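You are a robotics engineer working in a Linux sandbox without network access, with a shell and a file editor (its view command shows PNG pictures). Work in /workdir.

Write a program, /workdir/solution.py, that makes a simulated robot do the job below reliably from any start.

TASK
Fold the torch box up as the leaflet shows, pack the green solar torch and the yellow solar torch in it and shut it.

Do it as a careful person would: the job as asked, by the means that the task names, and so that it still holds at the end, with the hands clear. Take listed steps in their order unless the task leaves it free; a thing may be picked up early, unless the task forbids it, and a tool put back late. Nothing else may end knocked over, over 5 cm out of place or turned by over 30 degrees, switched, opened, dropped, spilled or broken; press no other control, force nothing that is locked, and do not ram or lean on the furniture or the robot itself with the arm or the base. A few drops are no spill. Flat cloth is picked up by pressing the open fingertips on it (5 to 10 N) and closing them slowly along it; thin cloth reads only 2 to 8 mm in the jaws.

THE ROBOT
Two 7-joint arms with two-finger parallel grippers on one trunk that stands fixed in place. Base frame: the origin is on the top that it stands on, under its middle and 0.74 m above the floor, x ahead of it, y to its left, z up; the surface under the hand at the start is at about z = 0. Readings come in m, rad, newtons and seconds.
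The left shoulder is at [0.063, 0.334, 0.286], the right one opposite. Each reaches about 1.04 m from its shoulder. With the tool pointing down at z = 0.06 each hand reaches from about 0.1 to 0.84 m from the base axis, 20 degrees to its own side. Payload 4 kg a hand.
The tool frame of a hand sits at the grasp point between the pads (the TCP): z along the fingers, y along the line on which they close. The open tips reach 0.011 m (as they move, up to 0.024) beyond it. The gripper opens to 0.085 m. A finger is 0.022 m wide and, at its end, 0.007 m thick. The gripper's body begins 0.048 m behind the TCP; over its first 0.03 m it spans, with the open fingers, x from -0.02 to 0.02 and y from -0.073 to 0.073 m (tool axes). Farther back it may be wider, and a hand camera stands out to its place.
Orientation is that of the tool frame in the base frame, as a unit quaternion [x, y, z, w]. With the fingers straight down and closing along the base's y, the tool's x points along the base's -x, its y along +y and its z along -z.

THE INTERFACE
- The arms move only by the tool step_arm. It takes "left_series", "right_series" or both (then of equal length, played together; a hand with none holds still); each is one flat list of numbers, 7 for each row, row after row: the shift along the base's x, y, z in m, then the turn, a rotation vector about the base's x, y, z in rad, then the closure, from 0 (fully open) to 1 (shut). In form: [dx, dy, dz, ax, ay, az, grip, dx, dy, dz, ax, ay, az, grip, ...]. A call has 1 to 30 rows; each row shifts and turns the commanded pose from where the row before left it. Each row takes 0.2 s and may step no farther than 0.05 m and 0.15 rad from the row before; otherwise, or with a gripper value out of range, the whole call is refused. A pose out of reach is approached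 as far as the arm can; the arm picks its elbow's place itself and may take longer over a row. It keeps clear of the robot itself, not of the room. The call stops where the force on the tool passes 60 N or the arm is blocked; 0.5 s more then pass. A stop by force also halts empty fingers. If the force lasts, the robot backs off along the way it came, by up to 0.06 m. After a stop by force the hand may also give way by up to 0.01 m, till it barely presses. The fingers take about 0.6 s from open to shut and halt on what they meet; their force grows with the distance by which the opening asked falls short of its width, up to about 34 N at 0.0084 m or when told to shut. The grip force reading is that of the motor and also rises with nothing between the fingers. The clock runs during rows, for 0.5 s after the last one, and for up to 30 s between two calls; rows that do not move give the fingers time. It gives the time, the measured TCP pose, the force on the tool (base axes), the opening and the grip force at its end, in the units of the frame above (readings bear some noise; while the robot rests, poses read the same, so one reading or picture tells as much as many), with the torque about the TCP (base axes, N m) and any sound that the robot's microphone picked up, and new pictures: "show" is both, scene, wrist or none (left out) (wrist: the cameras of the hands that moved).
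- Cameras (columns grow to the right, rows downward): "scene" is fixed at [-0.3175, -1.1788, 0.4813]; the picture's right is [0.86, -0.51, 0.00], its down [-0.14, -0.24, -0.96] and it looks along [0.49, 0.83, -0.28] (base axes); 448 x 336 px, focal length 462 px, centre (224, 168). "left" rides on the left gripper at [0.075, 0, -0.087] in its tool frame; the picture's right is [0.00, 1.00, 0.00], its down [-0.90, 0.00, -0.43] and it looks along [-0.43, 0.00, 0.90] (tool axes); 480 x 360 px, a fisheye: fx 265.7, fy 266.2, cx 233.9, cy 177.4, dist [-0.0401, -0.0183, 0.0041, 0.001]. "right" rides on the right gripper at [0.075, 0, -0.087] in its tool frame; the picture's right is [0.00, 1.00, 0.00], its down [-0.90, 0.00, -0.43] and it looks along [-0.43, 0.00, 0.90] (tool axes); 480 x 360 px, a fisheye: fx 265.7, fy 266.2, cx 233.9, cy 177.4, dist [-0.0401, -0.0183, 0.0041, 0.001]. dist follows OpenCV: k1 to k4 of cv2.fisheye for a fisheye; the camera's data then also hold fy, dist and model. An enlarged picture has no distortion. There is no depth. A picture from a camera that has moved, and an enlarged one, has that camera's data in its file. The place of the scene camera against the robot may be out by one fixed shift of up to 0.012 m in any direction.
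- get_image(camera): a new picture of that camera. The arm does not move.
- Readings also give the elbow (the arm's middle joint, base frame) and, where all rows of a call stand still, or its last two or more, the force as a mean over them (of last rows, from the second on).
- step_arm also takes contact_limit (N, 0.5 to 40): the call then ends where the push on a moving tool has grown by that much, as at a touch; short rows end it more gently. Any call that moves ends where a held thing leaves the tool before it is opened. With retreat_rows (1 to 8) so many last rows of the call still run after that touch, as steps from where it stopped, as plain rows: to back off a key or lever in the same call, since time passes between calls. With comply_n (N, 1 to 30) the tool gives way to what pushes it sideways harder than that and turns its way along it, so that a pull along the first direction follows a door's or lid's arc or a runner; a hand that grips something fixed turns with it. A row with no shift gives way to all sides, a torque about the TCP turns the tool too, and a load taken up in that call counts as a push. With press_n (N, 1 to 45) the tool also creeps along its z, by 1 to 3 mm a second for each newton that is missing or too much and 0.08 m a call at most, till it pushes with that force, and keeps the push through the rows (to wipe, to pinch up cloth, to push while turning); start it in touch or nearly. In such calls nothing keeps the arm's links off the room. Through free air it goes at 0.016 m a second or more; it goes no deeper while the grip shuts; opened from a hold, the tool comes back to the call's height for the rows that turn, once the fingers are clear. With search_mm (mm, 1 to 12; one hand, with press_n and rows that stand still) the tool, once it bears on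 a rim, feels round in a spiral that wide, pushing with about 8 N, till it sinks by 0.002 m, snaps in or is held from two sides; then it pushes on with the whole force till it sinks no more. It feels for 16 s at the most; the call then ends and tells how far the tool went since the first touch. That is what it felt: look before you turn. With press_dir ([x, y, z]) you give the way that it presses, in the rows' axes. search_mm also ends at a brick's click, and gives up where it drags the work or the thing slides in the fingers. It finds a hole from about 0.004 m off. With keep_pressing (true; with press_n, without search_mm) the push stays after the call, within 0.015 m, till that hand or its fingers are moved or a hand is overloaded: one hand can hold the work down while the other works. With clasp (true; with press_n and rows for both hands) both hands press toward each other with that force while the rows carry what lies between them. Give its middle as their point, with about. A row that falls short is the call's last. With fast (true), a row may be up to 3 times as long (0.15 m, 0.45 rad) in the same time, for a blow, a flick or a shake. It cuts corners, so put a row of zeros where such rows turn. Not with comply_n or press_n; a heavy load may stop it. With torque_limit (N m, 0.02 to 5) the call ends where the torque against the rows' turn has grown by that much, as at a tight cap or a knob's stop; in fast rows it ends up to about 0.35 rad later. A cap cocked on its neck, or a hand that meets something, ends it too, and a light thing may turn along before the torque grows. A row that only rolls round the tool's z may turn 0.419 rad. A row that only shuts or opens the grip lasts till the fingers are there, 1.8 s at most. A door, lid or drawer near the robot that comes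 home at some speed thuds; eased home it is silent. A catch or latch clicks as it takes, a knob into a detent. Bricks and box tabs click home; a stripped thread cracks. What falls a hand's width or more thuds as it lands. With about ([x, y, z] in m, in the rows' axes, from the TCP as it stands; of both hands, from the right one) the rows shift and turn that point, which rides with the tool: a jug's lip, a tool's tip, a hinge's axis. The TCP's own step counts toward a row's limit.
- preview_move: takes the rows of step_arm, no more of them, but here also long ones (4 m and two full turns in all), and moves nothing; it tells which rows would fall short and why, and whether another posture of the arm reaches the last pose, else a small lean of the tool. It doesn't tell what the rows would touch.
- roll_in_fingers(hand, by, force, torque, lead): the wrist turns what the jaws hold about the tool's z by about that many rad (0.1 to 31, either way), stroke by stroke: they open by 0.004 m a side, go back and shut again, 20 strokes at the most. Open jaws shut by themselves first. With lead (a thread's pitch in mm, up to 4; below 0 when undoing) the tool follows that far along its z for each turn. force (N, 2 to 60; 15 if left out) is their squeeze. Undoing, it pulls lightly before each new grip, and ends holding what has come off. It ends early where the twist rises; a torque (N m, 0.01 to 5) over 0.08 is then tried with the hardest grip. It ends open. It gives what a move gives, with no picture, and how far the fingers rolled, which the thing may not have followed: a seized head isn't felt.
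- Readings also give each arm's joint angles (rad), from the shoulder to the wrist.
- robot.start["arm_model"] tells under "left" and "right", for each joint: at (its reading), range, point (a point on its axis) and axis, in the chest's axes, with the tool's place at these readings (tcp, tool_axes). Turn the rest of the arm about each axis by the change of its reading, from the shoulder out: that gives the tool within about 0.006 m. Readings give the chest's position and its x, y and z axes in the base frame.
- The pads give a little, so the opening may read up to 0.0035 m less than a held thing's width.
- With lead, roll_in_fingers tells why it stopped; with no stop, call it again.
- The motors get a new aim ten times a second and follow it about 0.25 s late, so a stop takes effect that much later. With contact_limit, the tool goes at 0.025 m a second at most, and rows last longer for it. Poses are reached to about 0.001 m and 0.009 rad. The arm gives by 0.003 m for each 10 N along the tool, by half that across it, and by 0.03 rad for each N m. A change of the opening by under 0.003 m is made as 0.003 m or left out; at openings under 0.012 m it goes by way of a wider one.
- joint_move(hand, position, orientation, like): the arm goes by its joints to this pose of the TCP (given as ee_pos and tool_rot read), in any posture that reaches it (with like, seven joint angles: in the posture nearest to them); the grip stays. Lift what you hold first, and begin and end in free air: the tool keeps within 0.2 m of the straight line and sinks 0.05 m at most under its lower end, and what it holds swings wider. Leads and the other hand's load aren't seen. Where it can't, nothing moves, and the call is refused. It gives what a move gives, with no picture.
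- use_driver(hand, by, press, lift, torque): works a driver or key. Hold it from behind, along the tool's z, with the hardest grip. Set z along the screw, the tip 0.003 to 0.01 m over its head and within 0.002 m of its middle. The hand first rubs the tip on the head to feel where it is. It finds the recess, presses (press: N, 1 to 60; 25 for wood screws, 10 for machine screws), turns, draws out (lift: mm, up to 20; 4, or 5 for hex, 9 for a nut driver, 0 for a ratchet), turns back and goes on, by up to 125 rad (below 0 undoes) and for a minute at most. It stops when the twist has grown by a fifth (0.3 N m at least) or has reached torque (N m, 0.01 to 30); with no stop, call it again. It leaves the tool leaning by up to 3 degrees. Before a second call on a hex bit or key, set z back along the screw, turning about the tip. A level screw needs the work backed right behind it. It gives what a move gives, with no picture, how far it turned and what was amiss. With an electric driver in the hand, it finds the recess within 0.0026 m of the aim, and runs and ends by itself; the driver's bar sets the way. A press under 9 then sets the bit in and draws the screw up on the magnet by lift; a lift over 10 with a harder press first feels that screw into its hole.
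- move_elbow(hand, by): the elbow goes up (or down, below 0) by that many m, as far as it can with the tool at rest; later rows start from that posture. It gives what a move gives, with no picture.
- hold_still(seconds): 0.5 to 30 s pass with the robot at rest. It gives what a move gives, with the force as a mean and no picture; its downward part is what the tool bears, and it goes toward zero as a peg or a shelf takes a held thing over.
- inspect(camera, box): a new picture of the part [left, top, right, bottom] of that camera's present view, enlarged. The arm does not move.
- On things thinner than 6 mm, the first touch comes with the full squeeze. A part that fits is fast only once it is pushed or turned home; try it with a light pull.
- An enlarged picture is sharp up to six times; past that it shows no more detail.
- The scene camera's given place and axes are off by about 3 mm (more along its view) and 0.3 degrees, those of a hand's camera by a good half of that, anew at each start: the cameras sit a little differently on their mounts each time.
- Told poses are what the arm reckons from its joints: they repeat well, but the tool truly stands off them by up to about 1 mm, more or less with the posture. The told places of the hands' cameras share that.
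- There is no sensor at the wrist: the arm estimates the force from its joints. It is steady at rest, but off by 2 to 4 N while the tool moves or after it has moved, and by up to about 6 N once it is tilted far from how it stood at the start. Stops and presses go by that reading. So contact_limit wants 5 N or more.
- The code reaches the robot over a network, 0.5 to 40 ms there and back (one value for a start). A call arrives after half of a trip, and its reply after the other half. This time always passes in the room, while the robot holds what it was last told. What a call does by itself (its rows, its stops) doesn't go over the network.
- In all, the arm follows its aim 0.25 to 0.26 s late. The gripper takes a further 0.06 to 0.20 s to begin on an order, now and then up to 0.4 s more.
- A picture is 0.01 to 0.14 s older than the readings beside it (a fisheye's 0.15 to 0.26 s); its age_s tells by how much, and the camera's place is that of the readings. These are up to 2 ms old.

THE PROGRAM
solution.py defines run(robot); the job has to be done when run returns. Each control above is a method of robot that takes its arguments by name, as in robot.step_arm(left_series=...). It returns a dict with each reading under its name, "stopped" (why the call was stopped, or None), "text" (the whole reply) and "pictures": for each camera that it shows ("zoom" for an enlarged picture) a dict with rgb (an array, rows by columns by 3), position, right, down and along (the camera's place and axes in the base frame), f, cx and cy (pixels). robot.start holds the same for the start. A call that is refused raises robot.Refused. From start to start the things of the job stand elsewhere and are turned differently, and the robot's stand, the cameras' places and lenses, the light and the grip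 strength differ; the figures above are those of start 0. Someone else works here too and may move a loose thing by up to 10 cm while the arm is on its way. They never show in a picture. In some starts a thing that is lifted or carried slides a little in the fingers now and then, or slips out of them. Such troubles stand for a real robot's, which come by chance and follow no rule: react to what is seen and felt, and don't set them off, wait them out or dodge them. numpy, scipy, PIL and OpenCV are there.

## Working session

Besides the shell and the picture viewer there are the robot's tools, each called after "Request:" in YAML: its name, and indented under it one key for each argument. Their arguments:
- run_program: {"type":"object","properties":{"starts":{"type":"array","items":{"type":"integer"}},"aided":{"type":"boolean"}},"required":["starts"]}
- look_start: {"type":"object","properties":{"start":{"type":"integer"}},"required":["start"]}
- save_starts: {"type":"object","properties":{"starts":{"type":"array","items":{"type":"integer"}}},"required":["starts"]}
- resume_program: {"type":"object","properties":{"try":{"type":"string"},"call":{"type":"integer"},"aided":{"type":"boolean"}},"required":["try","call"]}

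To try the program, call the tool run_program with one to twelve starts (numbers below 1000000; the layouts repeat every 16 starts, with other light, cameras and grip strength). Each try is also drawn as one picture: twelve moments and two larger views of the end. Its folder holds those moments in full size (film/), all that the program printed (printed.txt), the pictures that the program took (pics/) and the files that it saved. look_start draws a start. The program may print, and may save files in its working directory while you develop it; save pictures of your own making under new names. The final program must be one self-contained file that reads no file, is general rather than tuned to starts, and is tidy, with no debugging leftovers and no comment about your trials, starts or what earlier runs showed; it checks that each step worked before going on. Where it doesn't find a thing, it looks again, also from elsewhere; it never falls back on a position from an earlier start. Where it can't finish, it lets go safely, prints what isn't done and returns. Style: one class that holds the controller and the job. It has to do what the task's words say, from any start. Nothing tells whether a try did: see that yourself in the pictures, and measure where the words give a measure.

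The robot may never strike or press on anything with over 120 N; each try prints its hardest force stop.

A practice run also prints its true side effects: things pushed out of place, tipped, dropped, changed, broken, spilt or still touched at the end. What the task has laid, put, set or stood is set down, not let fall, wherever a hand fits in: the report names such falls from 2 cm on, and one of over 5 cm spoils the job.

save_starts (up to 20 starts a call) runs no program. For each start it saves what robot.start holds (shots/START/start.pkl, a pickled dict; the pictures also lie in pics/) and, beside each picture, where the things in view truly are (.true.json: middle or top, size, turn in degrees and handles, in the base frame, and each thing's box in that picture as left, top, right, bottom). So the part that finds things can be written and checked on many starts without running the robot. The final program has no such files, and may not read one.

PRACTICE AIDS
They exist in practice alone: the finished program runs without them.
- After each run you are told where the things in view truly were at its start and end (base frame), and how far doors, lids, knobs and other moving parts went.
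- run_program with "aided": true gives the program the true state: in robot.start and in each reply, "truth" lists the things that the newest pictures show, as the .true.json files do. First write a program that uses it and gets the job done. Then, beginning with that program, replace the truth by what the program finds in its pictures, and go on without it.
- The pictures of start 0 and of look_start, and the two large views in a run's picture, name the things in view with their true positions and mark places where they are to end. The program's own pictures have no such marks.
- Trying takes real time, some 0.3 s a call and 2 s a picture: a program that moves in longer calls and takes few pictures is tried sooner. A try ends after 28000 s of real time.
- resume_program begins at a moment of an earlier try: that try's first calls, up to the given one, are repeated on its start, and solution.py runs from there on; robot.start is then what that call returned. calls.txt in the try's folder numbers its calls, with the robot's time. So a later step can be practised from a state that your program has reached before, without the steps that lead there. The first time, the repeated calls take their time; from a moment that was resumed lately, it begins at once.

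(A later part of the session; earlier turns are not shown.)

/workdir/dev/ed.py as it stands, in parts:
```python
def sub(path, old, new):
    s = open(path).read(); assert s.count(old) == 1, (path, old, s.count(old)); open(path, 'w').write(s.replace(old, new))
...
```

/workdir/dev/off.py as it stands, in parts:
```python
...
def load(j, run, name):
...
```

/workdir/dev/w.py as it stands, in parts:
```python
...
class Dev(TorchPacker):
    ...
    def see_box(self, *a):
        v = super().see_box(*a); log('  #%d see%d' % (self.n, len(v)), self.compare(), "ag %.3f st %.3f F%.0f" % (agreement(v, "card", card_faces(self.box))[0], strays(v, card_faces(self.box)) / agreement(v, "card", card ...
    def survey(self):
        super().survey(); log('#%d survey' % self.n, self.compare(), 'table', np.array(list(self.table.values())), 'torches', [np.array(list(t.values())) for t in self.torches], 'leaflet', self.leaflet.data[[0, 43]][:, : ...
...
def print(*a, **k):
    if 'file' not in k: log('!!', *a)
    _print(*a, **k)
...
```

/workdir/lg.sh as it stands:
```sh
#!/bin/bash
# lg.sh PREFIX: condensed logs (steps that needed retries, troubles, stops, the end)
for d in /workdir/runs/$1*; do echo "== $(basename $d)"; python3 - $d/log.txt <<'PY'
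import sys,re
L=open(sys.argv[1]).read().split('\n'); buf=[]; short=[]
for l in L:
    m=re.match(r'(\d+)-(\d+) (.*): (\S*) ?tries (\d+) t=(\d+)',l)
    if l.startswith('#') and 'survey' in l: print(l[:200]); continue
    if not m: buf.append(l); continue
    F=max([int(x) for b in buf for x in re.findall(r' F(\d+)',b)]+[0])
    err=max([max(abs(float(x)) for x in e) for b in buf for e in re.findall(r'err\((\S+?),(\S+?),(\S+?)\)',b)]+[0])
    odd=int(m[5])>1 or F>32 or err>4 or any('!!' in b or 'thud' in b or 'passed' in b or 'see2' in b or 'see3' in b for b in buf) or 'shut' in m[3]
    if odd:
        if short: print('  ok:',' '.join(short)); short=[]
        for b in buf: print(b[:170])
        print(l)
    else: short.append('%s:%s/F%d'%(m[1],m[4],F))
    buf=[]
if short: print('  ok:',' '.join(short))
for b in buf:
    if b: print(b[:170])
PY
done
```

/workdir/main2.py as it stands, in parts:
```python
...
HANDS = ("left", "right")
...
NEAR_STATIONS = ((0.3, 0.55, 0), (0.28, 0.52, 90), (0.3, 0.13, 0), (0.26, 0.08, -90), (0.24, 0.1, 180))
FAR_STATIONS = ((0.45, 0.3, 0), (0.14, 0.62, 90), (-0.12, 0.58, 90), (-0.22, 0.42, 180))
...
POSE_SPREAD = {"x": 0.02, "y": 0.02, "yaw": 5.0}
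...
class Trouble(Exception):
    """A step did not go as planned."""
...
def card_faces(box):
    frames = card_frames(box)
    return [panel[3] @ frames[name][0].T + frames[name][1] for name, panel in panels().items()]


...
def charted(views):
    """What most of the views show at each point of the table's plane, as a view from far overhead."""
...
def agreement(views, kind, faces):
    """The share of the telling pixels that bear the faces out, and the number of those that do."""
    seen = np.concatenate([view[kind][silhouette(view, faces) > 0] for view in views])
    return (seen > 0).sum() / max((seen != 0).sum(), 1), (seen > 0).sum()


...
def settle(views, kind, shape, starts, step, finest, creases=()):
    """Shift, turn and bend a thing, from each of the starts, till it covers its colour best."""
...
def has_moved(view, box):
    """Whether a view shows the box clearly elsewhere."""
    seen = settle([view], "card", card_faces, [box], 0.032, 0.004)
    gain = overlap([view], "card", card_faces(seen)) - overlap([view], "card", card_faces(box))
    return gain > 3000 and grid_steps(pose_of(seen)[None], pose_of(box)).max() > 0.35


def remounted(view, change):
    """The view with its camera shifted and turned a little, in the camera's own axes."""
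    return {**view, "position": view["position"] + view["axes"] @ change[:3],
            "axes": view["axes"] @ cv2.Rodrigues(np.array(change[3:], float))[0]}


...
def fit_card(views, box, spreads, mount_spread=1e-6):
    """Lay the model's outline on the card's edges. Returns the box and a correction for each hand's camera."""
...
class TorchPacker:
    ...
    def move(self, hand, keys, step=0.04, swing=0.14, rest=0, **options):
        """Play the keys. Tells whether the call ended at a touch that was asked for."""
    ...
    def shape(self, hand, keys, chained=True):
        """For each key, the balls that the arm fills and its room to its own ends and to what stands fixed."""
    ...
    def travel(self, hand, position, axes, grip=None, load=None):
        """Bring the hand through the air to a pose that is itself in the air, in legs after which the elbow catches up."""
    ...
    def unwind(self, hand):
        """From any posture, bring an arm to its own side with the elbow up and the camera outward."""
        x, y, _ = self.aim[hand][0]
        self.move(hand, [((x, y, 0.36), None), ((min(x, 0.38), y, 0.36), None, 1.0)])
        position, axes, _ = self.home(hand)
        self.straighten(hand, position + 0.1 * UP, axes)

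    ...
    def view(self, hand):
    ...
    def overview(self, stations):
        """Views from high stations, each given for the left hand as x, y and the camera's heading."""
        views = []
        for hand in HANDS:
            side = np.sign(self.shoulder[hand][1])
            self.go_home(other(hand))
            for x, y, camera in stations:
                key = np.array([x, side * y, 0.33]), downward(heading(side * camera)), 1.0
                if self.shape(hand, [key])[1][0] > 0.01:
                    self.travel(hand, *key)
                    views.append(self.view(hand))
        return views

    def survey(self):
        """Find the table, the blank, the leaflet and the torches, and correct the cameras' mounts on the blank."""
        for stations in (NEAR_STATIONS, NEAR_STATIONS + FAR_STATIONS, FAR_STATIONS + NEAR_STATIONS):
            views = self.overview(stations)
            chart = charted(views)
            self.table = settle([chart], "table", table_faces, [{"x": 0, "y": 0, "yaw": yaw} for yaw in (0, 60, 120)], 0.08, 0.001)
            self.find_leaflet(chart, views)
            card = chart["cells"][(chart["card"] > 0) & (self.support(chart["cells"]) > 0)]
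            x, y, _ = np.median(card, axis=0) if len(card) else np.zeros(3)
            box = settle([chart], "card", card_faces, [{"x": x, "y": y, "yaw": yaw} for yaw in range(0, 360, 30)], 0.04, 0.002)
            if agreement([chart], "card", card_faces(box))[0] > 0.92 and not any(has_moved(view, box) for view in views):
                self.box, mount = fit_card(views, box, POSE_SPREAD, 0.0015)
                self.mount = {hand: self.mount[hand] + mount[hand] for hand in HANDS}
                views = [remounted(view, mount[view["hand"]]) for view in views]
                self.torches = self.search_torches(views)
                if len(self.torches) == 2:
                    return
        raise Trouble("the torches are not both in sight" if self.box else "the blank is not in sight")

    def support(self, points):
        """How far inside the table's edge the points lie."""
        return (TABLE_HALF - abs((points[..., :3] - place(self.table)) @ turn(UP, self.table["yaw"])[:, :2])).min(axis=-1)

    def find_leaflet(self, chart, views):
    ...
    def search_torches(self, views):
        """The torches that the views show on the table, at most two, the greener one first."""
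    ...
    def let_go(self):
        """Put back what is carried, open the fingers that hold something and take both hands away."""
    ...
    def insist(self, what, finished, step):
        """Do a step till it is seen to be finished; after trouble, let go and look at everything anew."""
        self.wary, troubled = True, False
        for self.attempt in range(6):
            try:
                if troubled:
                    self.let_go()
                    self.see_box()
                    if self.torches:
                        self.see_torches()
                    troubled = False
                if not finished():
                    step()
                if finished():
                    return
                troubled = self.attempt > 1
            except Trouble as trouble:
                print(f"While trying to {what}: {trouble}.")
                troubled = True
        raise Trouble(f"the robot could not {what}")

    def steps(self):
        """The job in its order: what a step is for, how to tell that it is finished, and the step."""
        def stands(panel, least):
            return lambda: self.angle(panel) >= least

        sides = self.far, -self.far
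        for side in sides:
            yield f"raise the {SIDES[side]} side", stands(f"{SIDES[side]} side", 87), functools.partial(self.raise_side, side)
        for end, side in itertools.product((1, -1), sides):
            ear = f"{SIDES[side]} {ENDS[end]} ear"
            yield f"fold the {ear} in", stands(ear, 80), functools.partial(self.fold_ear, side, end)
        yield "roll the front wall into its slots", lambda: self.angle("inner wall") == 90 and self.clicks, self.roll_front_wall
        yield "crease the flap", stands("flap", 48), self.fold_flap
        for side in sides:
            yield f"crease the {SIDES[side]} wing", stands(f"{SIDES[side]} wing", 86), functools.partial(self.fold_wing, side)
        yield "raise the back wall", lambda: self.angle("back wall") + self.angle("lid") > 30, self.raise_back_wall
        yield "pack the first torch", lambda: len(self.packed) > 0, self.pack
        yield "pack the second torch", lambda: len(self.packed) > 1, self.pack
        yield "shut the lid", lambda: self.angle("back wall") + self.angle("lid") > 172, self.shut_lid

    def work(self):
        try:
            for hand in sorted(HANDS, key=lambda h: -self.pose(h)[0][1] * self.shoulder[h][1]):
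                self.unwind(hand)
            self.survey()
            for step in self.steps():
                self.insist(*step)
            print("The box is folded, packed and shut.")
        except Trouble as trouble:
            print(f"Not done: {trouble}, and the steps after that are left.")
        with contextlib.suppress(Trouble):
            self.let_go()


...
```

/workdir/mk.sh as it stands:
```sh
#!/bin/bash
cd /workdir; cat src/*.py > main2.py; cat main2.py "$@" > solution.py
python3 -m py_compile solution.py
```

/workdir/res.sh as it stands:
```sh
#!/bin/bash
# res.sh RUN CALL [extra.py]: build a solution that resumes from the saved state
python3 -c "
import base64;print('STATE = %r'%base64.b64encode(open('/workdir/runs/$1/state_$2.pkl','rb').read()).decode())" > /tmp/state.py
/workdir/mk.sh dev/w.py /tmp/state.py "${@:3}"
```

```bash
cd /workdir; ls shots | tr '\n' ' '; python3 - <<'E'
import pickle,glob,numpy as np
np.set_printoptions(precision=3,suppress=True,linewidth=200)
for p in sorted(glob.glob('shots/*/start.pkl'),key=lambda s:int(s.split('/')[1])):
    s=pickle.load(open(p,'rb'))
    print(p.split('/')[1],np.array(s['left_ee_pos']),np.array(s['right_ee_pos']),np.array(s['left_joint angles']),np.array(s['right_joint angles']))
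E
./lg.sh 091 | grep -v survey
```

```text
0 1 10 11 12 13 14 15 2 3 4 5 6 7 8 9 0 [ 0.539 -0.067  0.31 ] [ 0.436 -0.508  0.238] [ 0.618  0.852 -0.274  0.562  0.208  1.742  2.377] [-0.019  0.347  0.579  1.716 -0.206  1.14  -2.485]
1 [ 0.376 -0.019  0.25 ] [ 0.412 -0.449  0.307] [ 0.749  0.438 -0.126  1.489  0.056  1.22   2.258] [ 0.337  0.19   0.808  1.7   -0.141  1.311 -2.644]
2 [ 0.376 -0.014  0.274] [ 0.207 -0.781  0.264] [ 0.599  0.431 -0.346  1.443  0.148  1.292  2.187] [-1.037  0.435  0.34   1.459 -0.147  1.274 -1.754]
3 [ 0.541 -0.045  0.298] [ 0.475 -0.509  0.317] [ 0.6    0.792 -0.182  0.709  0.129  1.649  2.423] [ 0.077  0.393  0.733  1.422 -0.26   1.426 -2.482]
4 [0.415 0.628 0.273] [0.374 0.043 0.336] [-0.688  0.396  0.019  1.47  -0.007  1.276 -2.433] [ 0.878  0.426  0.016  1.22  -0.007  1.494  2.278]
5 [ 0.372 -0.057  0.324] [ 0.062 -0.677  0.313] [ 0.937  0.452  0.08   1.22  -0.035  1.471  2.278] [-1.407  0.099  0.178  1.735 -0.017  1.309 -1.552]
6 [ 0.376 -0.027  0.246] [ 0.455 -0.632  0.247] [ 0.763  0.452 -0.124  1.48   0.058  1.213  2.248] [-0.489  0.496  0.269  1.41  -0.134  1.251 -2.374]
7 [ 0.37  -0.07   0.345] [ 0.207 -0.781  0.258] [ 0.539  0.565 -0.73   1.098  0.367  1.599  1.967] [-1.021  0.44   0.361  1.473 -0.159  1.257 -1.738]
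8 [0.406 0.431 0.299] [0.376 0.021 0.245] [ 0.147  0.145  0.508  1.742 -0.073  1.274 -2.763] [ 0.815  0.438 -0.031  1.497  0.014  1.206  2.293]
9 [ 0.541 -0.04   0.318] [ 0.067 -0.805  0.254] [ 0.597  0.787 -0.176  0.651  0.124  1.71   2.436] [-1.339  0.443  0.333  1.478 -0.148  1.244 -1.452]
10 [ 0.454 -0.075  0.347] [ 0.206 -0.781  0.278] [ 0.826  0.642  0.068  0.82  -0.04   1.679  2.367] [-1.098  0.419  0.248  1.428 -0.103  1.307 -1.789]
11 [ 0.453 -0.08   0.347] [ 0.169 -0.662  0.317] [ 0.833  0.651  0.07   0.806 -0.042  1.686  2.361] [-0.733  0.108  0.593  1.73  -0.065  1.323 -1.803]
12 [ 0.374 -0.042  0.277] [ 0.225 -0.776  0.258] [ 0.653  0.475 -0.344  1.367  0.159  1.328  2.142] [-0.981  0.443  0.365  1.47  -0.161  1.258 -1.778]
13 [ 0.542 -0.04   0.309] [ 0.207 -0.782  0.25 ] [ 0.599  0.785 -0.166  0.684  0.119  1.679  2.438] [-0.976  0.456  0.435  1.489 -0.197  1.241 -1.707]
14 [ 0.373 -0.052  0.333] [ 0.398 -0.542  0.345] [ 0.951  0.44   0.115  1.21  -0.047  1.492  2.299] [-0.119  0.22   0.569  1.515 -0.119  1.442 -2.449]
15 [ 0.376 -0.006  0.273] [ 0.069 -0.805  0.289] [ 0.728  0.398 -0.126  1.473  0.051  1.274  2.283] [-1.248  0.433  0.478  1.4   -0.199  1.358 -1.414]
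== 091_start184
  #59 grasp left w=44.4 [ 0.059 -0.217  0.033] None
  #82 see1 (0.000,0.175,172.1)  ag 0.979 st 0.000 F3
  #82 push left [  0.      0.175 172.024] -> [  0.068   0.136 173.39 ]
   [84] twisted left [0.579, -0.372, -1.33] -> [0.726, -0.14, -1.405] [-0.106  0.174  0.184]
   [86] twisted left [0.464, -0.712, -1.649] -> [-0.168, -0.284, -2.665] [-0.188  0.202  0.12 ]
   [88] twisted left [-0.161, -0.37, -2.639] -> [-0.415, -0.34, -2.958] [-0.188  0.202  0.092]
   [94] twisted left [-0.36, 0.175, -2.363] -> [-0.36, 0.175, -2.363] [0.026 0.103 0.291]
   [94] twisted left [-0.36, 0.175, -2.363] -> [-0.36, 0.175, -2.363] [0.026 0.103 0.291]
  #96 see1 (0.069,0.150,169.8)  ag 0.984 st 0.000 F9
  !! pushed [  0.069   0.15  169.835]
   [99] twisted left [0.66, 0.579, -1.998] -> [0.147, 0.227, -2.068] [0.059 0.101 0.29 ]
   [101] twisted left [0.944, 0.199, -1.529] -> [0.997, 0.101, -1.381] [-0.001  0.101  0.29 ]
   [122] pry 0.2/0.2 0.9 2.4 3.9 3.6
  #147 see1 (0.069,0.150,169.6) ls=93/None lfe=-29/None lbe=-30/None ag 0.967 st 0.000 F23
43-147 raise the left side: r28 tries 1 t=341
  ok: 147:l30/F23 255:l20/F12 331:r21/F11 394:r30/F8 439:r30/F13 486:l20/F19 569:l18/F23 633:r17/F22 691:l29/F14
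  #741 see1 (0.108,-0.146,-71.7) flap=60/None rw=97/None lw=94/None ag 0.976 st 0.034 F2
   [770] left hand out of reach, approached as far as the arm can: row 15 (row 15: the arm would meet the other arm; short by 0.009 m and 0.052 rad) [('left', array([ 0.2
!! While trying to raise the back wall: the left hand was short of its aim.
  #791 see1 (0.110,-0.145,-71.3) flap=58/None rw=94/None lw=91/None ag 0.985 st 0.029 F19
  #811 torches [array([  0.166,   0.581, -92.6  ]), array([ 0.001,  0.601, -0.8  ])] []
  #848 see1 (0.109,-0.145,-71.2) fw=91/None bw=32/None lid=6/None flap=55/None rw=92/None lw=89/None ag 0.984 st 0.004 F15
726-848 raise the back wall: l17 tries 2 t=1935
  ok: 848:l17/F3 883:/F4
  #942 see1 (0.102,-0.149,-71.5) bw=86/None lid=89/None flap=88/None ag 0.983 st 0.000 F2
916-942 shut the lid: l15 tries 1 t=2141
!! The box is folded, packed and shut.
== 091_start188
   [66] pry 1.9/-1.4 2.9 0.2
  #78 see1 (0.246,-0.090,166.2) ls=3/None ag 0.979 st 0.000 F17
   [104] pry 2.3/-1.2 2.2 2.3 3.2 4.2
  #115 see1 (0.246,-0.091,166.0) ls=93/None lfe=-30/None lbe=-32/None ag 0.975 st 0.000 F21
43-115 raise the left side: r30 tries 2 t=258
  ok: 115:l17/F26 152:r28/F4 179:l20/F3 221:l30/F4 283:r16/F4 309:l24/F26 380:r30/F16 407:r30/F17 436:l27/F24 492:r19/F15 527:l24/F3 558:/F3
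  #629 see1 (0.246,0.152,-179.6) bw=88/None lid=89/None flap=88/None ag 0.970 st 0.000 F5
590-629 shut the lid: l25 tries 1 t=1373
!! The box is folded, packed and shut.
== 091_start189
  ok: 43:r30/F18 115:l29/F23 150:r30/F3 239:l26/F3 265:l30/F3 280:r18/F3 321:l24/F23 367:r30/F15 392:r30/F17 440:l29/F24 478:r19/F16 519:l23/F4 544:/F4
  #611 see1 (0.229,0.146,179.9) bw=87/None lid=89/None flap=88/None ag 0.979 st 0.000 F4
571-611 shut the lid: l24 tries 1 t=1388
!! The box is folded, packed and shut.
== 091_start190
   [3] left hand out of reach, approached as far as the arm can: row 3 (row 3: joint 6 at its end (1 is at the shoulder); short by 0.005 m and 0.0 rad) [('left', array([ 
!! Not done: the left hand was short of its aim, and the steps after that are left.
== 091_start199
  ok: 43:l27/F24 92:l21/F23 151:r30/F9 178:l30/F12 240:l30/F13 281:r30/F10 312:l25/F24 384:r30/F18 421:r30/F18 453:l27/F22 505:r18/F18 540:l21/F3 567:/F3
  #627 see1 (0.245,0.149,179.3) bw=89/None lid=92/None flap=88/None rs=91/None ag 0.986 st 0.000 F4
589-627 shut the lid: l24 tries 1 t=1392
!! The box is folded, packed and shut.
== 091_start200
  #58 grasp left w=44.5 [ 0.058 -0.217  0.033] None
  #85 see1 (-0.000,0.174,172.1)  ag 0.981 st 0.000 F4
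  #85 push left [ -0.001   0.174 172.102] -> [  0.067   0.134 173.467]
   [87] twisted left [0.412, -0.682, -1.18] -> [0.827, -0.065, -1.377] [-0.106  0.174  0.185]
   [89] twisted left [0.442, -0.656, -1.717] -> [-0.387, -0.267, -2.925] [-0.19  0.2   0.12]
   [90] twisted left [-0.363, -0.346, -2.89] -> [-0.363, -0.346, -2.89] [-0.19   0.2    0.092]
   [97] twisted left [0.211, 0.319, -2.03] -> [-0.407, 0.155, -2.402] [0.024 0.1   0.293]
   [97] twisted left [-0.407, 0.155, -2.402] -> [-0.407, 0.155, -2.402] [0.024 0.1   0.293]
  #99 see1 (0.065,0.152,170.0)  ag 0.987 st 0.000 F15
  !! pushed [  0.065   0.152 170.039]
   [102] twisted left [0.525, 0.436, -1.969] -> [0.169, 0.23, -2.066] [0.057 0.101 0.291]
   [104] twisted left [0.955, 0.251, -1.588] -> [0.958, 0.237, -1.571] [-0.005  0.103  0.29 ]
   [125] pry -0.2/0.4 1.1 2.6 4.1 3.8
  #150 see1 (0.065,0.150,170.1) ls=93/None lfe=-30/None lbe=-32/None ag 0.976 st 0.000 F30
43-150 raise the left side: r29 tries 1 t=351
  ok: 150:l29/F22 212:l25/F7 295:r26/F11 361:r24/F12
   [407] twisted right [-1.504, 0.379, -2.405] -> [-1.688, 0.333, -2.505] [ 0.212 -0.188  0.269]
   [409] twisted right [-1.946, 0.298, -2.107] -> [-2.131, 0.239, -2.21] [ 0.282 -0.32   0.252]
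   [411] twisted right [-2.712, -0.332, -1.682] -> [-2.847, -0.197, -1.946] [ 0.296 -0.508  0.232]
   [412] right hand out of reach, approached as far as the arm can: row 3 (row 3: joint 1 at its end (1 is at the shoulder); short by 0.021 m and 0.035 rad) [('left', arr
!! While trying to fold the right front ear in: the right hand was short of its aim.
   [413] right hand out of reach, approached as far as the arm can: row 2 (row 2: joint 1 at its end (1 is at the shoulder); short by 0.019 m and 0.035 rad) [('left', arr
   [415] untwist right [-3.007, -0.569, -1.417] -> [-0.75, 0.171, 0.148] [ 0.304 -0.621  0.32 ]
  #426 see1 (0.164,-0.003,71.7) lfe=90/None ag 0.977 st 0.000 F3
  #449 torches [array([  0.159,   0.581, -89.4  ]), array([  0.043,   0.488, 140.3  ])] []
  #494 see1 (0.164,-0.003,71.8) rfe=87/None ag 0.977 st 0.000 F12
405-494 fold the right front ear in: r30 tries 2 t=1088
  ok: 494:r14/F23 547:l18/F17 625:r18/F21 686:l29/F15
   [727] twisted right [1.203, -0.339, 1.712] -> [1.36, -0.176, 2.032] [ 0.296 -0.544  0.232]
   [729] twisted right [1.47, -0.398, 2.143] -> [1.901, -0.276, 2.763] [ 0.304 -0.621  0.22 ]
   [729] twisted right [1.901, -0.276, 2.763] -> [1.901, -0.276, 2.763] [ 0.304 -0.621  0.22 ]
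   [730] untwist right [1.901, -0.276, 2.763] -> [-0.74, 0.264, 0.173] [ 0.304 -0.621  0.22 ]
  #747 see1 (0.110,-0.147,-72.0) flap=55/None rw=96/None lw=94/None ag 0.978 st 0.034 F2
   [758] twisted right [0.457, 0.136, -1.208] -> [0.457, 0.138, -1.206] [ 0.158 -0.168  0.18 ]
   [775] left hand out of reach, approached as far as the arm can: row 15 (row 15: the arm would meet the other arm; short by 0.007 m and 0.035 rad) [('left', array([ 0.2
!! While trying to raise the back wall: the left hand was short of its aim.
  #797 see1 (0.112,-0.146,-71.5) rw=94/None lw=91/None ag 0.989 st 0.030 F18
  #813 torches [array([  0.16 ,   0.582, -87.8  ]), array([  0.045,   0.486, 139.5  ])] []
  #853 see1 (0.111,-0.147,-71.6) bw=34/None lid=5/None flap=53/None rw=91/None lw=89/None ag 0.987 st 0.003 F14
721-853 raise the back wall: l16 tries 2 t=1899
  ok: 853:l19/F3
  #902 grasp left w=42.0 [0.054 0.478 0.029] None
  #919 see1 (0.109,-0.148,-71.7)  ag 0.986 st 0.003 F4
  #930 grasp left w=42.0 [0.067 0.62  0.029] None
   [935] twisted left [-1.012, -0.096, -1.281] -> [-1.012, -0.094, -1.279] [0.242 0.251 0.17 ]
   [937] twisted left [-1.141, -0.457, -1.955] -> [-1.51, -0.29, -2.492] [0.185 0.028 0.17 ]
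   [939] twisted left [-1.436, -0.55, -2.567] -> [-1.515, -0.527, -2.688] [ 0.147 -0.121  0.17 ]
   [941] twisted left [-1.497, -0.613, -2.656] -> [-1.599, -0.588, -2.813] [ 0.147 -0.121  0.119]
   [949] twisted left [-1.244, -0.257, -2.445] -> [-1.593, -0.211, -2.896] [ 0.136 -0.098  0.293]
   [949] twisted left [-1.593, -0.211, -2.896] -> [-1.593, -0.211, -2.896] [ 0.136 -0.098  0.293]
  #951 see1 (0.109,-0.147,-71.4) lid=7/None ag 0.960 st 0.005 F4
887-951 pack the second torch:  tries 2 t=2089
   [953] twisted left [-2.342, -0.867, -2.45] -> [-2.553, -0.789, -2.901] [ 0.42  -0.001  0.18 ]
   [955] twisted left [-2.553, -0.789, -2.899] -> [-2.553, -0.789, -2.899] [ 0.42  -0.001  0.18 ]
   [975] twisted left [-1.225, 0.134, -2.33] -> [-1.225, 0.134, -2.33] [0.162 0.134 0.23 ]
   [977] twisted left [-1.627, 0.429, -2.279] -> [-2.007, 0.318, -2.47] [0.219 0.278 0.23 ]
   [979] twisted left [-2.238, 0.321, -2.147] -> [-2.358, 0.278, -2.211] [0.248 0.393 0.23 ]
  #987 see1 (0.109,-0.148,-71.6) bw=88/None lid=90/None flap=88/None ag 0.982 st 0.000 F3
951-987 shut the lid: l17 tries 1 t=2178
!! The box is folded, packed and shut.
```

Request:
save_starts:
  starts: [5000,5001,5002,5003,5004,5005,5006,5007,5008,5009,5010,5011,5012,5013,5014,5015,5016,5017,5018,5019]

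```text
shots/5000: start.pkl, pics/000_scene.true.json, pics/000_right.true.json, pics/000_left.true.json
shots/5001: start.pkl, pics/000_scene.true.json, pics/000_right.true.json, pics/000_left.true.json
shots/5002: start.pkl, pics/000_scene.true.json, pics/000_right.true.json, pics/000_left.true.json
shots/5003: start.pkl, pics/000_scene.true.json, pics/000_right.true.json, pics/000_left.true.json
shots/5004: start.pkl, pics/000_scene.true.json, pics/000_right.true.json, pics/000_left.true.json
shots/5005: start.pkl, pics/000_scene.true.json, pics/000_right.true.json, pics/000_left.true.json
shots/5006: start.pkl, pics/000_scene.true.json, pics/000_right.true.json, pics/000_left.true.json
shots/5007: start.pkl, pics/000_scene.true.json, pics/000_right.true.json, pics/000_left.true.json
shots/5008: start.pkl, pics/000_scene.true.json, pics/000_right.true.json, pics/000_left.true.json
shots/5009: start.pkl, pics/000_scene.true.json, pics/000_right.true.json, pics/000_left.true.json
shots/5010: start.pkl, pics/000_scene.true.json, pics/000_right.true.json, pics/000_left.true.json
shots/5011: start.pkl, pics/000_scene.true.json, pics/000_right.true.json, pics/000_left.true.json
shots/5012: start.pkl, pics/000_scene.true.json, pics/000_right.true.json, pics/000_left.true.json
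shots/5013: start.pkl, pics/000_scene.true.json, pics/000_right.true.json, pics/000_left.true.json
shots/5014: start.pkl, pics/000_scene.true.json, pics/000_right.true.json, pics/000_left.true.json
shots/5015: start.pkl, pics/000_scene.true.json, pics/000_right.true.json, pics/000_left.true.json
shots/5016: start.pkl, pics/000_scene.true.json, pics/000_right.true.json, pics/000_left.true.json
shots/5017: start.pkl, pics/000_scene.true.json, pics/000_right.true.json, pics/000_left.true.json
shots/5018: start.pkl, pics/000_scene.true.json, pics/000_right.true.json, pics/000_left.true.json
shots/5019: start.pkl, pics/000_scene.true.json, pics/000_right.true.json, pics/000_left.true.json
```

```bash
cd /workdir; python3 - <<'E'
import pickle,glob,numpy as np
np.set_printoptions(precision=3,suppress=True,linewidth=200)
for p in sorted(glob.glob('shots/5???/start.pkl'),key=lambda s:int(s.split('/')[1])):
    s=pickle.load(open(p,'rb'))
    n=int(p.split('/')[1])
    print(n,n%16,np.array(s['left_ee_pos']),np.array(s['right_ee_pos']),np.array(s['left_joint angles']),np.array(s['right_joint angles']))
E
```

```text
5000 8 [0.062 0.676 0.345] [0.373 0.047 0.276] [-1.494  0.084  0.082  1.649 -0.007  1.41  -1.564] [ 0.881  0.457  0.012  1.365 -0.005  1.319  2.269]
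5001 9 [ 0.374 -0.04   0.274] [ 0.072 -0.805  0.264] [ 0.932  0.445  0.106  1.389 -0.047  1.309  2.318] [-1.316  0.436  0.354  1.456 -0.154  1.276 -1.456]
5002 10 [ 0.377 -0.003  0.27 ] [ 0.206 -0.781  0.262] [ 0.759  0.393 -0.072  1.489  0.03   1.26   2.309] [-1.107  0.429  0.234  1.461 -0.101  1.262 -1.791]
5003 11 [ 0.539 -0.066  0.304] [ 0.492 -0.569  0.246] [ 0.613  0.845 -0.272  0.593  0.204  1.719  2.377] [-0.176  0.515  0.538  1.431 -0.267  1.269 -2.407]
5004 12 [ 0.372 -0.059  0.266] [ 0.466 -0.591  0.238] [ 0.691  0.51  -0.333  1.346  0.164  1.314  2.112] [-0.342  0.475  0.358  1.484 -0.171  1.213 -2.417]
5005 13 [ 0.453 -0.08   0.347] [ 0.209 -0.782  0.274] [ 0.86   0.649  0.14   0.808 -0.086  1.688  2.384] [-1.03   0.429  0.347  1.433 -0.148  1.304 -1.756]
5006 14 [ 0.453 -0.08   0.347] [ 0.41  -0.475  0.282] [ 0.834  0.653  0.072  0.803 -0.044  1.688  2.358] [ 0.365  0.264  0.97   1.744 -0.23   1.253 -2.478]
5007 15 [ 0.535 -0.094  0.249] [ 0.072 -0.806  0.243] [ 0.641  0.892 -0.278  0.681  0.215  1.588  2.328] [-1.262  0.463  0.438  1.503 -0.202  1.22  -1.412]
5008 0 [ 0.452 -0.084  0.263] [ 0.475 -0.581  0.248] [ 0.887  0.661  0.159  1.058 -0.099  1.429  2.395] [-0.251  0.482  0.466  1.457 -0.22   1.253 -2.402]
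5009 1 [ 0.375 -0.035  0.25 ] [ 0.062 -0.676  0.342] [ 0.661  0.48  -0.305  1.442  0.148  1.244  2.159] [-1.429  0.084  0.154  1.658 -0.012  1.401 -1.557]
5010 2 [ 0.537 -0.086  0.279] [ 0.171 -0.663  0.307] [ 0.737  0.86   0.072  0.618 -0.054  1.663  2.447] [-0.922  0.112  0.375  1.749 -0.044  1.286 -1.838]
5011 3 [0.543 0.019 0.292] [ 0.416 -0.429  0.311] [ 0.433  0.691 -0.318  0.942  0.199  1.534  2.454] [ 0.785  0.417  1.517  1.703 -0.424  1.428 -2.347]
5012 4 [0.403 0.615 0.26 ] [0.452 0.086 0.261] [-0.525  0.367  0.244  1.564 -0.093  1.22  -2.356] [ 0.808  0.667 -0.01   1.049  0.007  1.426  2.325]
5013 5 [ 0.543 -0.011  0.285] [ 0.063 -0.677  0.341] [ 0.555  0.728 -0.143  0.873  0.096  1.548  2.477] [-1.255  0.086  0.344  1.665 -0.03   1.396 -1.538]
5014 6 [ 0.542 -0.037  0.333] [ 0.21  -0.781  0.306] [ 0.667  0.782  0.061  0.602 -0.044  1.758  2.512] [-0.806  0.456  0.716  1.365 -0.295  1.428 -1.63 ]
5015 7 [ 0.374 -0.045  0.273] [ 0.068 -0.805  0.307] [ 0.667  0.482 -0.332  1.365  0.157  1.321  2.14 ] [-1.29   0.415  0.419  1.354 -0.168  1.405 -1.438]
5016 8 [0.063 0.677 0.315] [0.373 0.05  0.343] [-1.482  0.099  0.096  1.73  -0.01   1.312 -1.56 ] [ 0.915  0.436  0.061  1.18  -0.026  1.525  2.283]
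5017 9 [ 0.451 -0.09   0.244] [ 0.061 -0.677  0.347] [ 0.915  0.681  0.195  1.084 -0.126  1.386  2.405] [-1.436  0.082  0.147  1.646 -0.012  1.415 -1.559]
5018 10 [ 0.369 -0.073  0.327] [ 0.207 -0.782  0.258] [ 0.918  0.48   0.007  1.164 -0.003  1.497  2.231] [-0.965  0.45   0.45   1.473 -0.201  1.262 -1.705]
5019 11 [ 0.371 -0.058  0.276] [ 0.422 -0.622  0.268] [ 0.946  0.473  0.087  1.339 -0.04   1.332  2.283] [-0.517  0.405  0.246  1.48  -0.101  1.269 -2.368]
```

```bash
cd /workdir; cat dev/ed.py; cat > /tmp/p.py <<'E'
from ed import *
sub(B, '''        x, y, _ = self.aim[hand][0]
        self.move(hand, [((x, y, 0.36), None), ((min(x, 0.38), y, 0.36), None, 1.0)])
''', '''        x, y, z = self.aim[hand][0]
        for key in (((x, y, max(z, 0.32)), None), ((min(x, 0.38), y, 0.36), None, 1.0)):
            with contextlib.suppress(Trouble):
                self.move(hand, [key])
''')
s=open(C).read()
a=s.index('        for stations in (NEAR_STATIONS, NEAR_STATIONS + FAR_STATIONS'); b=s.index('    def support(')
s=s[:a]+'''        views = self.overview((NEAR_STATIONS, NEAR_STATIONS + FAR_STATIONS, FAR_STATIONS + NEAR_STATIONS)[self.attempt % 3])
        chart = charted(views)
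        self.table = settle([chart], "table", table_faces, [{"x": 0, "y": 0, "yaw": yaw} for yaw in (0, 60, 120)], 0.08, 0.001)
        self.find_leaflet(chart, views)
        card = chart["cells"][(chart["card"] > 0) & (self.support(chart["cells"]) > 0)]
        x, y, _ = np.median(card, axis=0) if len(card) else np.zeros(3)
        box = settle([chart], "card", card_faces, [{"x": x, "y": y, "yaw": yaw} for yaw in range(0, 360, 30)], 0.04, 0.002)
        if agreement([chart], "card", card_faces(box))[0] < 0.92 or any(has_moved(view, box) for view in views):
            raise Trouble("the blank is not in sight")
        self.box, mount = fit_card(views, box, POSE_SPREAD, 0.0015)
        self.mount = {hand: self.mount[hand] + mount[hand] for hand in HANDS}
        torches = self.search_torches([remounted(view, mount[view["hand"]]) for view in views])
        if len(torches) < 2:
            raise Trouble("the torches are not both in sight")
        self.torches = torches

'''+s[b:]
open(C,'w').write(s)
sub(C, '''                if self.shape(hand, [key])[1][0] > 0.01:
                    self.travel(hand, *key)
                    views.append(self.view(hand))
''', '''                if self.shape(hand, [key])[1][0] > 0.01:
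                    with contextlib.suppress(Trouble):
                        self.travel(hand, *key)
                    views.append(self.view(hand))
''')
sub(E, '''                    self.let_go()
                    self.see_box()
                    if self.torches:
''', '''                    self.let_go()
                    if self.torches or self.packed:
                        self.see_box()
                    if self.torches:
''')
sub(E, '''        sides = self.far, -self.far
''', '''        yield "find the blank and the torches", lambda: self.torches, self.survey
        sides = self.far, -self.far
''')
sub(E, '''            self.survey()
''', '')
E
PYTHONPATH=dev python3 /tmp/p.py; ./mk.sh dev/w.py; grep -n "survey" dev/*.py res.sh | head -30
```

```text
def sub(path, old, new):
    s = open(path).read(); assert s.count(old) == 1, (path, old, s.count(old)); open(path, 'w').write(s.replace(old, new))
def cut(path, a, b, new=''):
    s = open(path).read(); i = s.index(a); j = s.index(b, i); open(path, 'w').write(s[:i] + new + s[j:])
A, B, C, D, E = (f'/workdir/src/{n}.py' for n in ('a_head', 'b_motion', 'c_look', 'd_plan', 'e_steps'))
dev/d.py:57:        views[:k] = [{**v, 'position': v['position'] + [0.02, 0.025, 0]} for v in views[:k]]; log('  !! FAKE survey shift', k)
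dev/st.py:18:    try: j.survey()
dev/tg.py:9:    if 'survey' not in L: continue
dev/w.py:34:    def survey(self):
dev/w.py:35:        super().survey(); log('#%d survey' % self.n, self.compare(), 'table', np.array(list(self.table.values())), 'torches', [np.array(list(t.values())) for t in self.torches], 'leaflet', self.leaflet.data[[0, 43]][:, :2].ravel() if self.leaflet.n else None)
dev/w.py:64:        j.unwind = j.survey = lambda *a: None
dev/w.py:68:            j.__dict__.pop('unwind', 0); j.__dict__.pop('survey', 0); j.__dict__.pop('insist', 0); insist(*a)
```

```bash
cd /workdir; ls pics | head -30
```

```text
(no output)
```

Request:
run_program:
  starts: [190,206]

```text
start 190: the program ran to its end; ended at 1433 s after 646 calls; force stops 0; side effects: none; picture: runs/093_start190/film.png
truly, at the start (base frame, m): torch box middle [0.096, -0.156, 0.001], turned 0.0 degrees; green solar torch middle [0.235, 0.358, 0.024], turned -76.0 degrees; torch box inside top [0.096, -0.155, 0.002], turned 0.0 degrees; yellow solar torch middle [0.267, -0.432, 0.024], turned -123.0 degrees; box leaflet middle [0.475, -0.033, 0.133], turned -98.0 degrees; torch box right back ear middle [0.233, -0.048, 0.001], turned to 0.0 degrees (shut 90.0, open 0.0); torch box right front ear middle [0.232, -0.266, 0.001], turned to -0.0 degrees (shut 90.0, open 0.0)
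truly, at the end (base frame, m): torch box middle [0.229, -0.147, 0.001], turned 0.0 degrees; green solar torch middle [0.226, -0.167, 0.026], turned -92.0 degrees; torch box inside top [0.229, -0.146, 0.002], turned 0.0 degrees; yellow solar torch middle [0.232, -0.106, 0.026], turned 90.0 degrees; mirror cone middle [0.313, 0.7, 0.009], turned -90.0 degrees; solar lid middle [0.183, 0.7, 0.005], turned -90.0 degrees; lantern globe middle [0.313, 0.82, 0.03], turned -90.0 degrees; lantern foot middle [0.263, 0.96, 0.02], turned -90.0 degrees; torch box wall top middle [0.229, -0.227, 0.067], turned to 86.6 degrees (shut 90.0, open 0.0); torch box front wall middle [0.229, -0.229, 0.034], turned to 89.6 degrees (shut 90.0, open 0.0); torch box inner wall middle [0.229, -0.224, 0.035], turned to 92.7 degrees (shut 90.0, open 0.0); torch box lid flap middle [0.229, -0.221, 0.037], turned to 87.8 degrees (shut 90.0, open 0.0)
truly, parts that move: torch box right back ear turns from 90 (shut) to 0 (open) degrees: 0 at the start, -52.9 to 149.4 on the way, 89.6 at the end; torch box right front ear turns from 90 (shut) to 0 (open) degrees: -0 at the start, -52.9 to 150.7 on the way, 89.6 at the end; torch box right lid wing turns from 90 (shut) to 0 (open) degrees: 0 at the start, 0 to 157.1 on the way, 90.1 at the end; torch box right side turns from 90 (shut) to 0 (open) degrees: -0 at the start, -0 to 156.3 on the way, 89.3 at the end; torch box inner wall turns from 90 (shut) to 0 (open) degrees: -0 at the start, -0.2 to 107.3 on the way, 92.7 at the end; torch box wall top turns from 90 (shut) to 0 (open) degrees: -0 at the start, -0 to 100.8 on the way, 86.6 at the end; torch box lid flap turns from 90 (shut) to 0 (open) degrees: -0 at the start, -0 to 98.3 on the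 way, 87.8 at the end; torch box lid turns from 90 (shut) to 0 (open) degrees: 0 at the start, -1.6 to 92.2 on the way, 92.2 at the end
The box is folded, packed and shut.

start 206: the program ran to its end; ended at 1417 s after 633 calls; force stops 0; side effects: none; picture: runs/093_start206/film.png
truly, at the start (base frame, m): torch box middle [0.096, -0.156, 0.001], turned 0.0 degrees; green solar torch middle [0.235, 0.359, 0.024], turned -76.0 degrees; torch box inside top [0.096, -0.155, 0.002], turned 0.0 degrees; yellow solar torch middle [0.267, -0.432, 0.024], turned -123.0 degrees; box leaflet middle [0.475, -0.033, 0.133], turned -98.0 degrees; torch box right front ear middle [0.232, -0.266, 0.001], turned to -0.0 degrees (shut 90.0, open 0.0); torch box inner wall middle [0.096, -0.342, 0.001], turned to -0.0 degrees (shut 90.0, open 0.0); torch box right back ear middle [0.233, -0.048, 0.001], turned to 0.0 degrees (shut 90.0, open 0.0); torch box right side middle [0.233, -0.157, 0.001], turned to -0.0 degrees (shut 90.0, open 0.0)
truly, at the end (base frame, m): torch box middle [0.23, -0.147, 0.001], turned 0.0 degrees; green solar torch middle [0.231, -0.168, 0.026], turned -90.0 degrees; torch box inside top [0.23, -0.146, 0.002], turned 0.0 degrees; yellow solar torch middle [0.231, -0.104, 0.026], turned 91.0 degrees; mirror cone middle [0.313, 0.7, 0.009], turned -90.0 degrees; solar lid middle [0.183, 0.7, 0.005], turned -90.0 degrees; lantern globe middle [0.313, 0.82, 0.03], turned -90.0 degrees; lantern foot middle [0.263, 0.96, 0.02], turned -90.0 degrees; torch box wall top middle [0.231, -0.227, 0.067], turned to 86.8 degrees (shut 90.0, open 0.0); torch box front wall middle [0.231, -0.23, 0.034], turned to 89.6 degrees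 (shut 90.0, open 0.0); torch box inner wall middle [0.231, -0.225, 0.035], turned to 92.5 degrees (shut 90.0, open 0.0); torch box lid flap middle [0.231, -0.222, 0.037], turned to 88.5 degrees (shut 90.0, open 0.0)
truly, parts that move: torch box right front ear turns from 90 (shut) to 0 (open) degrees: -0 at the start, -52.5 to 149.9 on the way, 89.6 at the end; torch box inner wall turns from 90 (shut) to 0 (open) degrees: -0 at the start, -1.6 to 106.7 on the way, 92.5 at the end; torch box right back ear turns from 90 (shut) to 0 (open) degrees: 0 at the start, -52.5 to 148.1 on the way, 89.6 at the end; torch box right side turns from 90 (shut) to 0 (open) degrees: -0 at the start, -0 to 156.2 on the way, 89.6 at the end; torch box right lid wing turns from 90 (shut) to 0 (open) degrees: 0 at the start, 0 to 157.8 on the way, 90.1 at the end; torch box wall top turns from 90 (shut) to 0 (open) degrees: -0 at the start, -0 to 100.7 on the way, 86.8 at the end; torch box lid flap turns from 90 (shut) to 0 (open) degrees: -0 at the start, -0 to 98.1 on the way, 88.5 at the end; torch box lid turns from 90 (shut) to 0 (open) degrees: 0 at the start, -1.7 to 91.6 on the way, 91.6 at the end
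The box is folded, packed and shut.
```

```bash
cd /workdir; ls -d runs/00* | head -20; find runs/00[0-6]* -name "*zoom*.png" | head -20
```

```text
runs/002_start4
runs/003_start0
runs/004_start3
runs/005_start3
runs/006_start9
runs/007_start9
runs/008_start9
runs/009_start9
runs/003_start0/pics/001_zoom.png
runs/003_start0/pics/002_zoom.png
runs/004_start3/pics/011_zoom.png
runs/004_start3/pics/008_zoom.png
runs/004_start3/pics/012_zoom.png
runs/004_start3/pics/007_zoom.png
runs/004_start3/pics/009_zoom.png
runs/004_start3/pics/014_zoom.png
runs/004_start3/pics/001_zoom.png
runs/004_start3/pics/006_zoom.png
runs/004_start3/pics/010_zoom.png
runs/004_start3/pics/013_zoom.png
runs/004_start3/pics/003_zoom.png
runs/004_start3/pics/002_zoom.png
runs/005_start3/pics/004_zoom.png
runs/005_start3/pics/008_zoom.png
runs/005_start3/pics/005_zoom.png
runs/005_start3/pics/007_zoom.png
runs/005_start3/pics/009_zoom.png
runs/005_start3/pics/006_zoom.png
```

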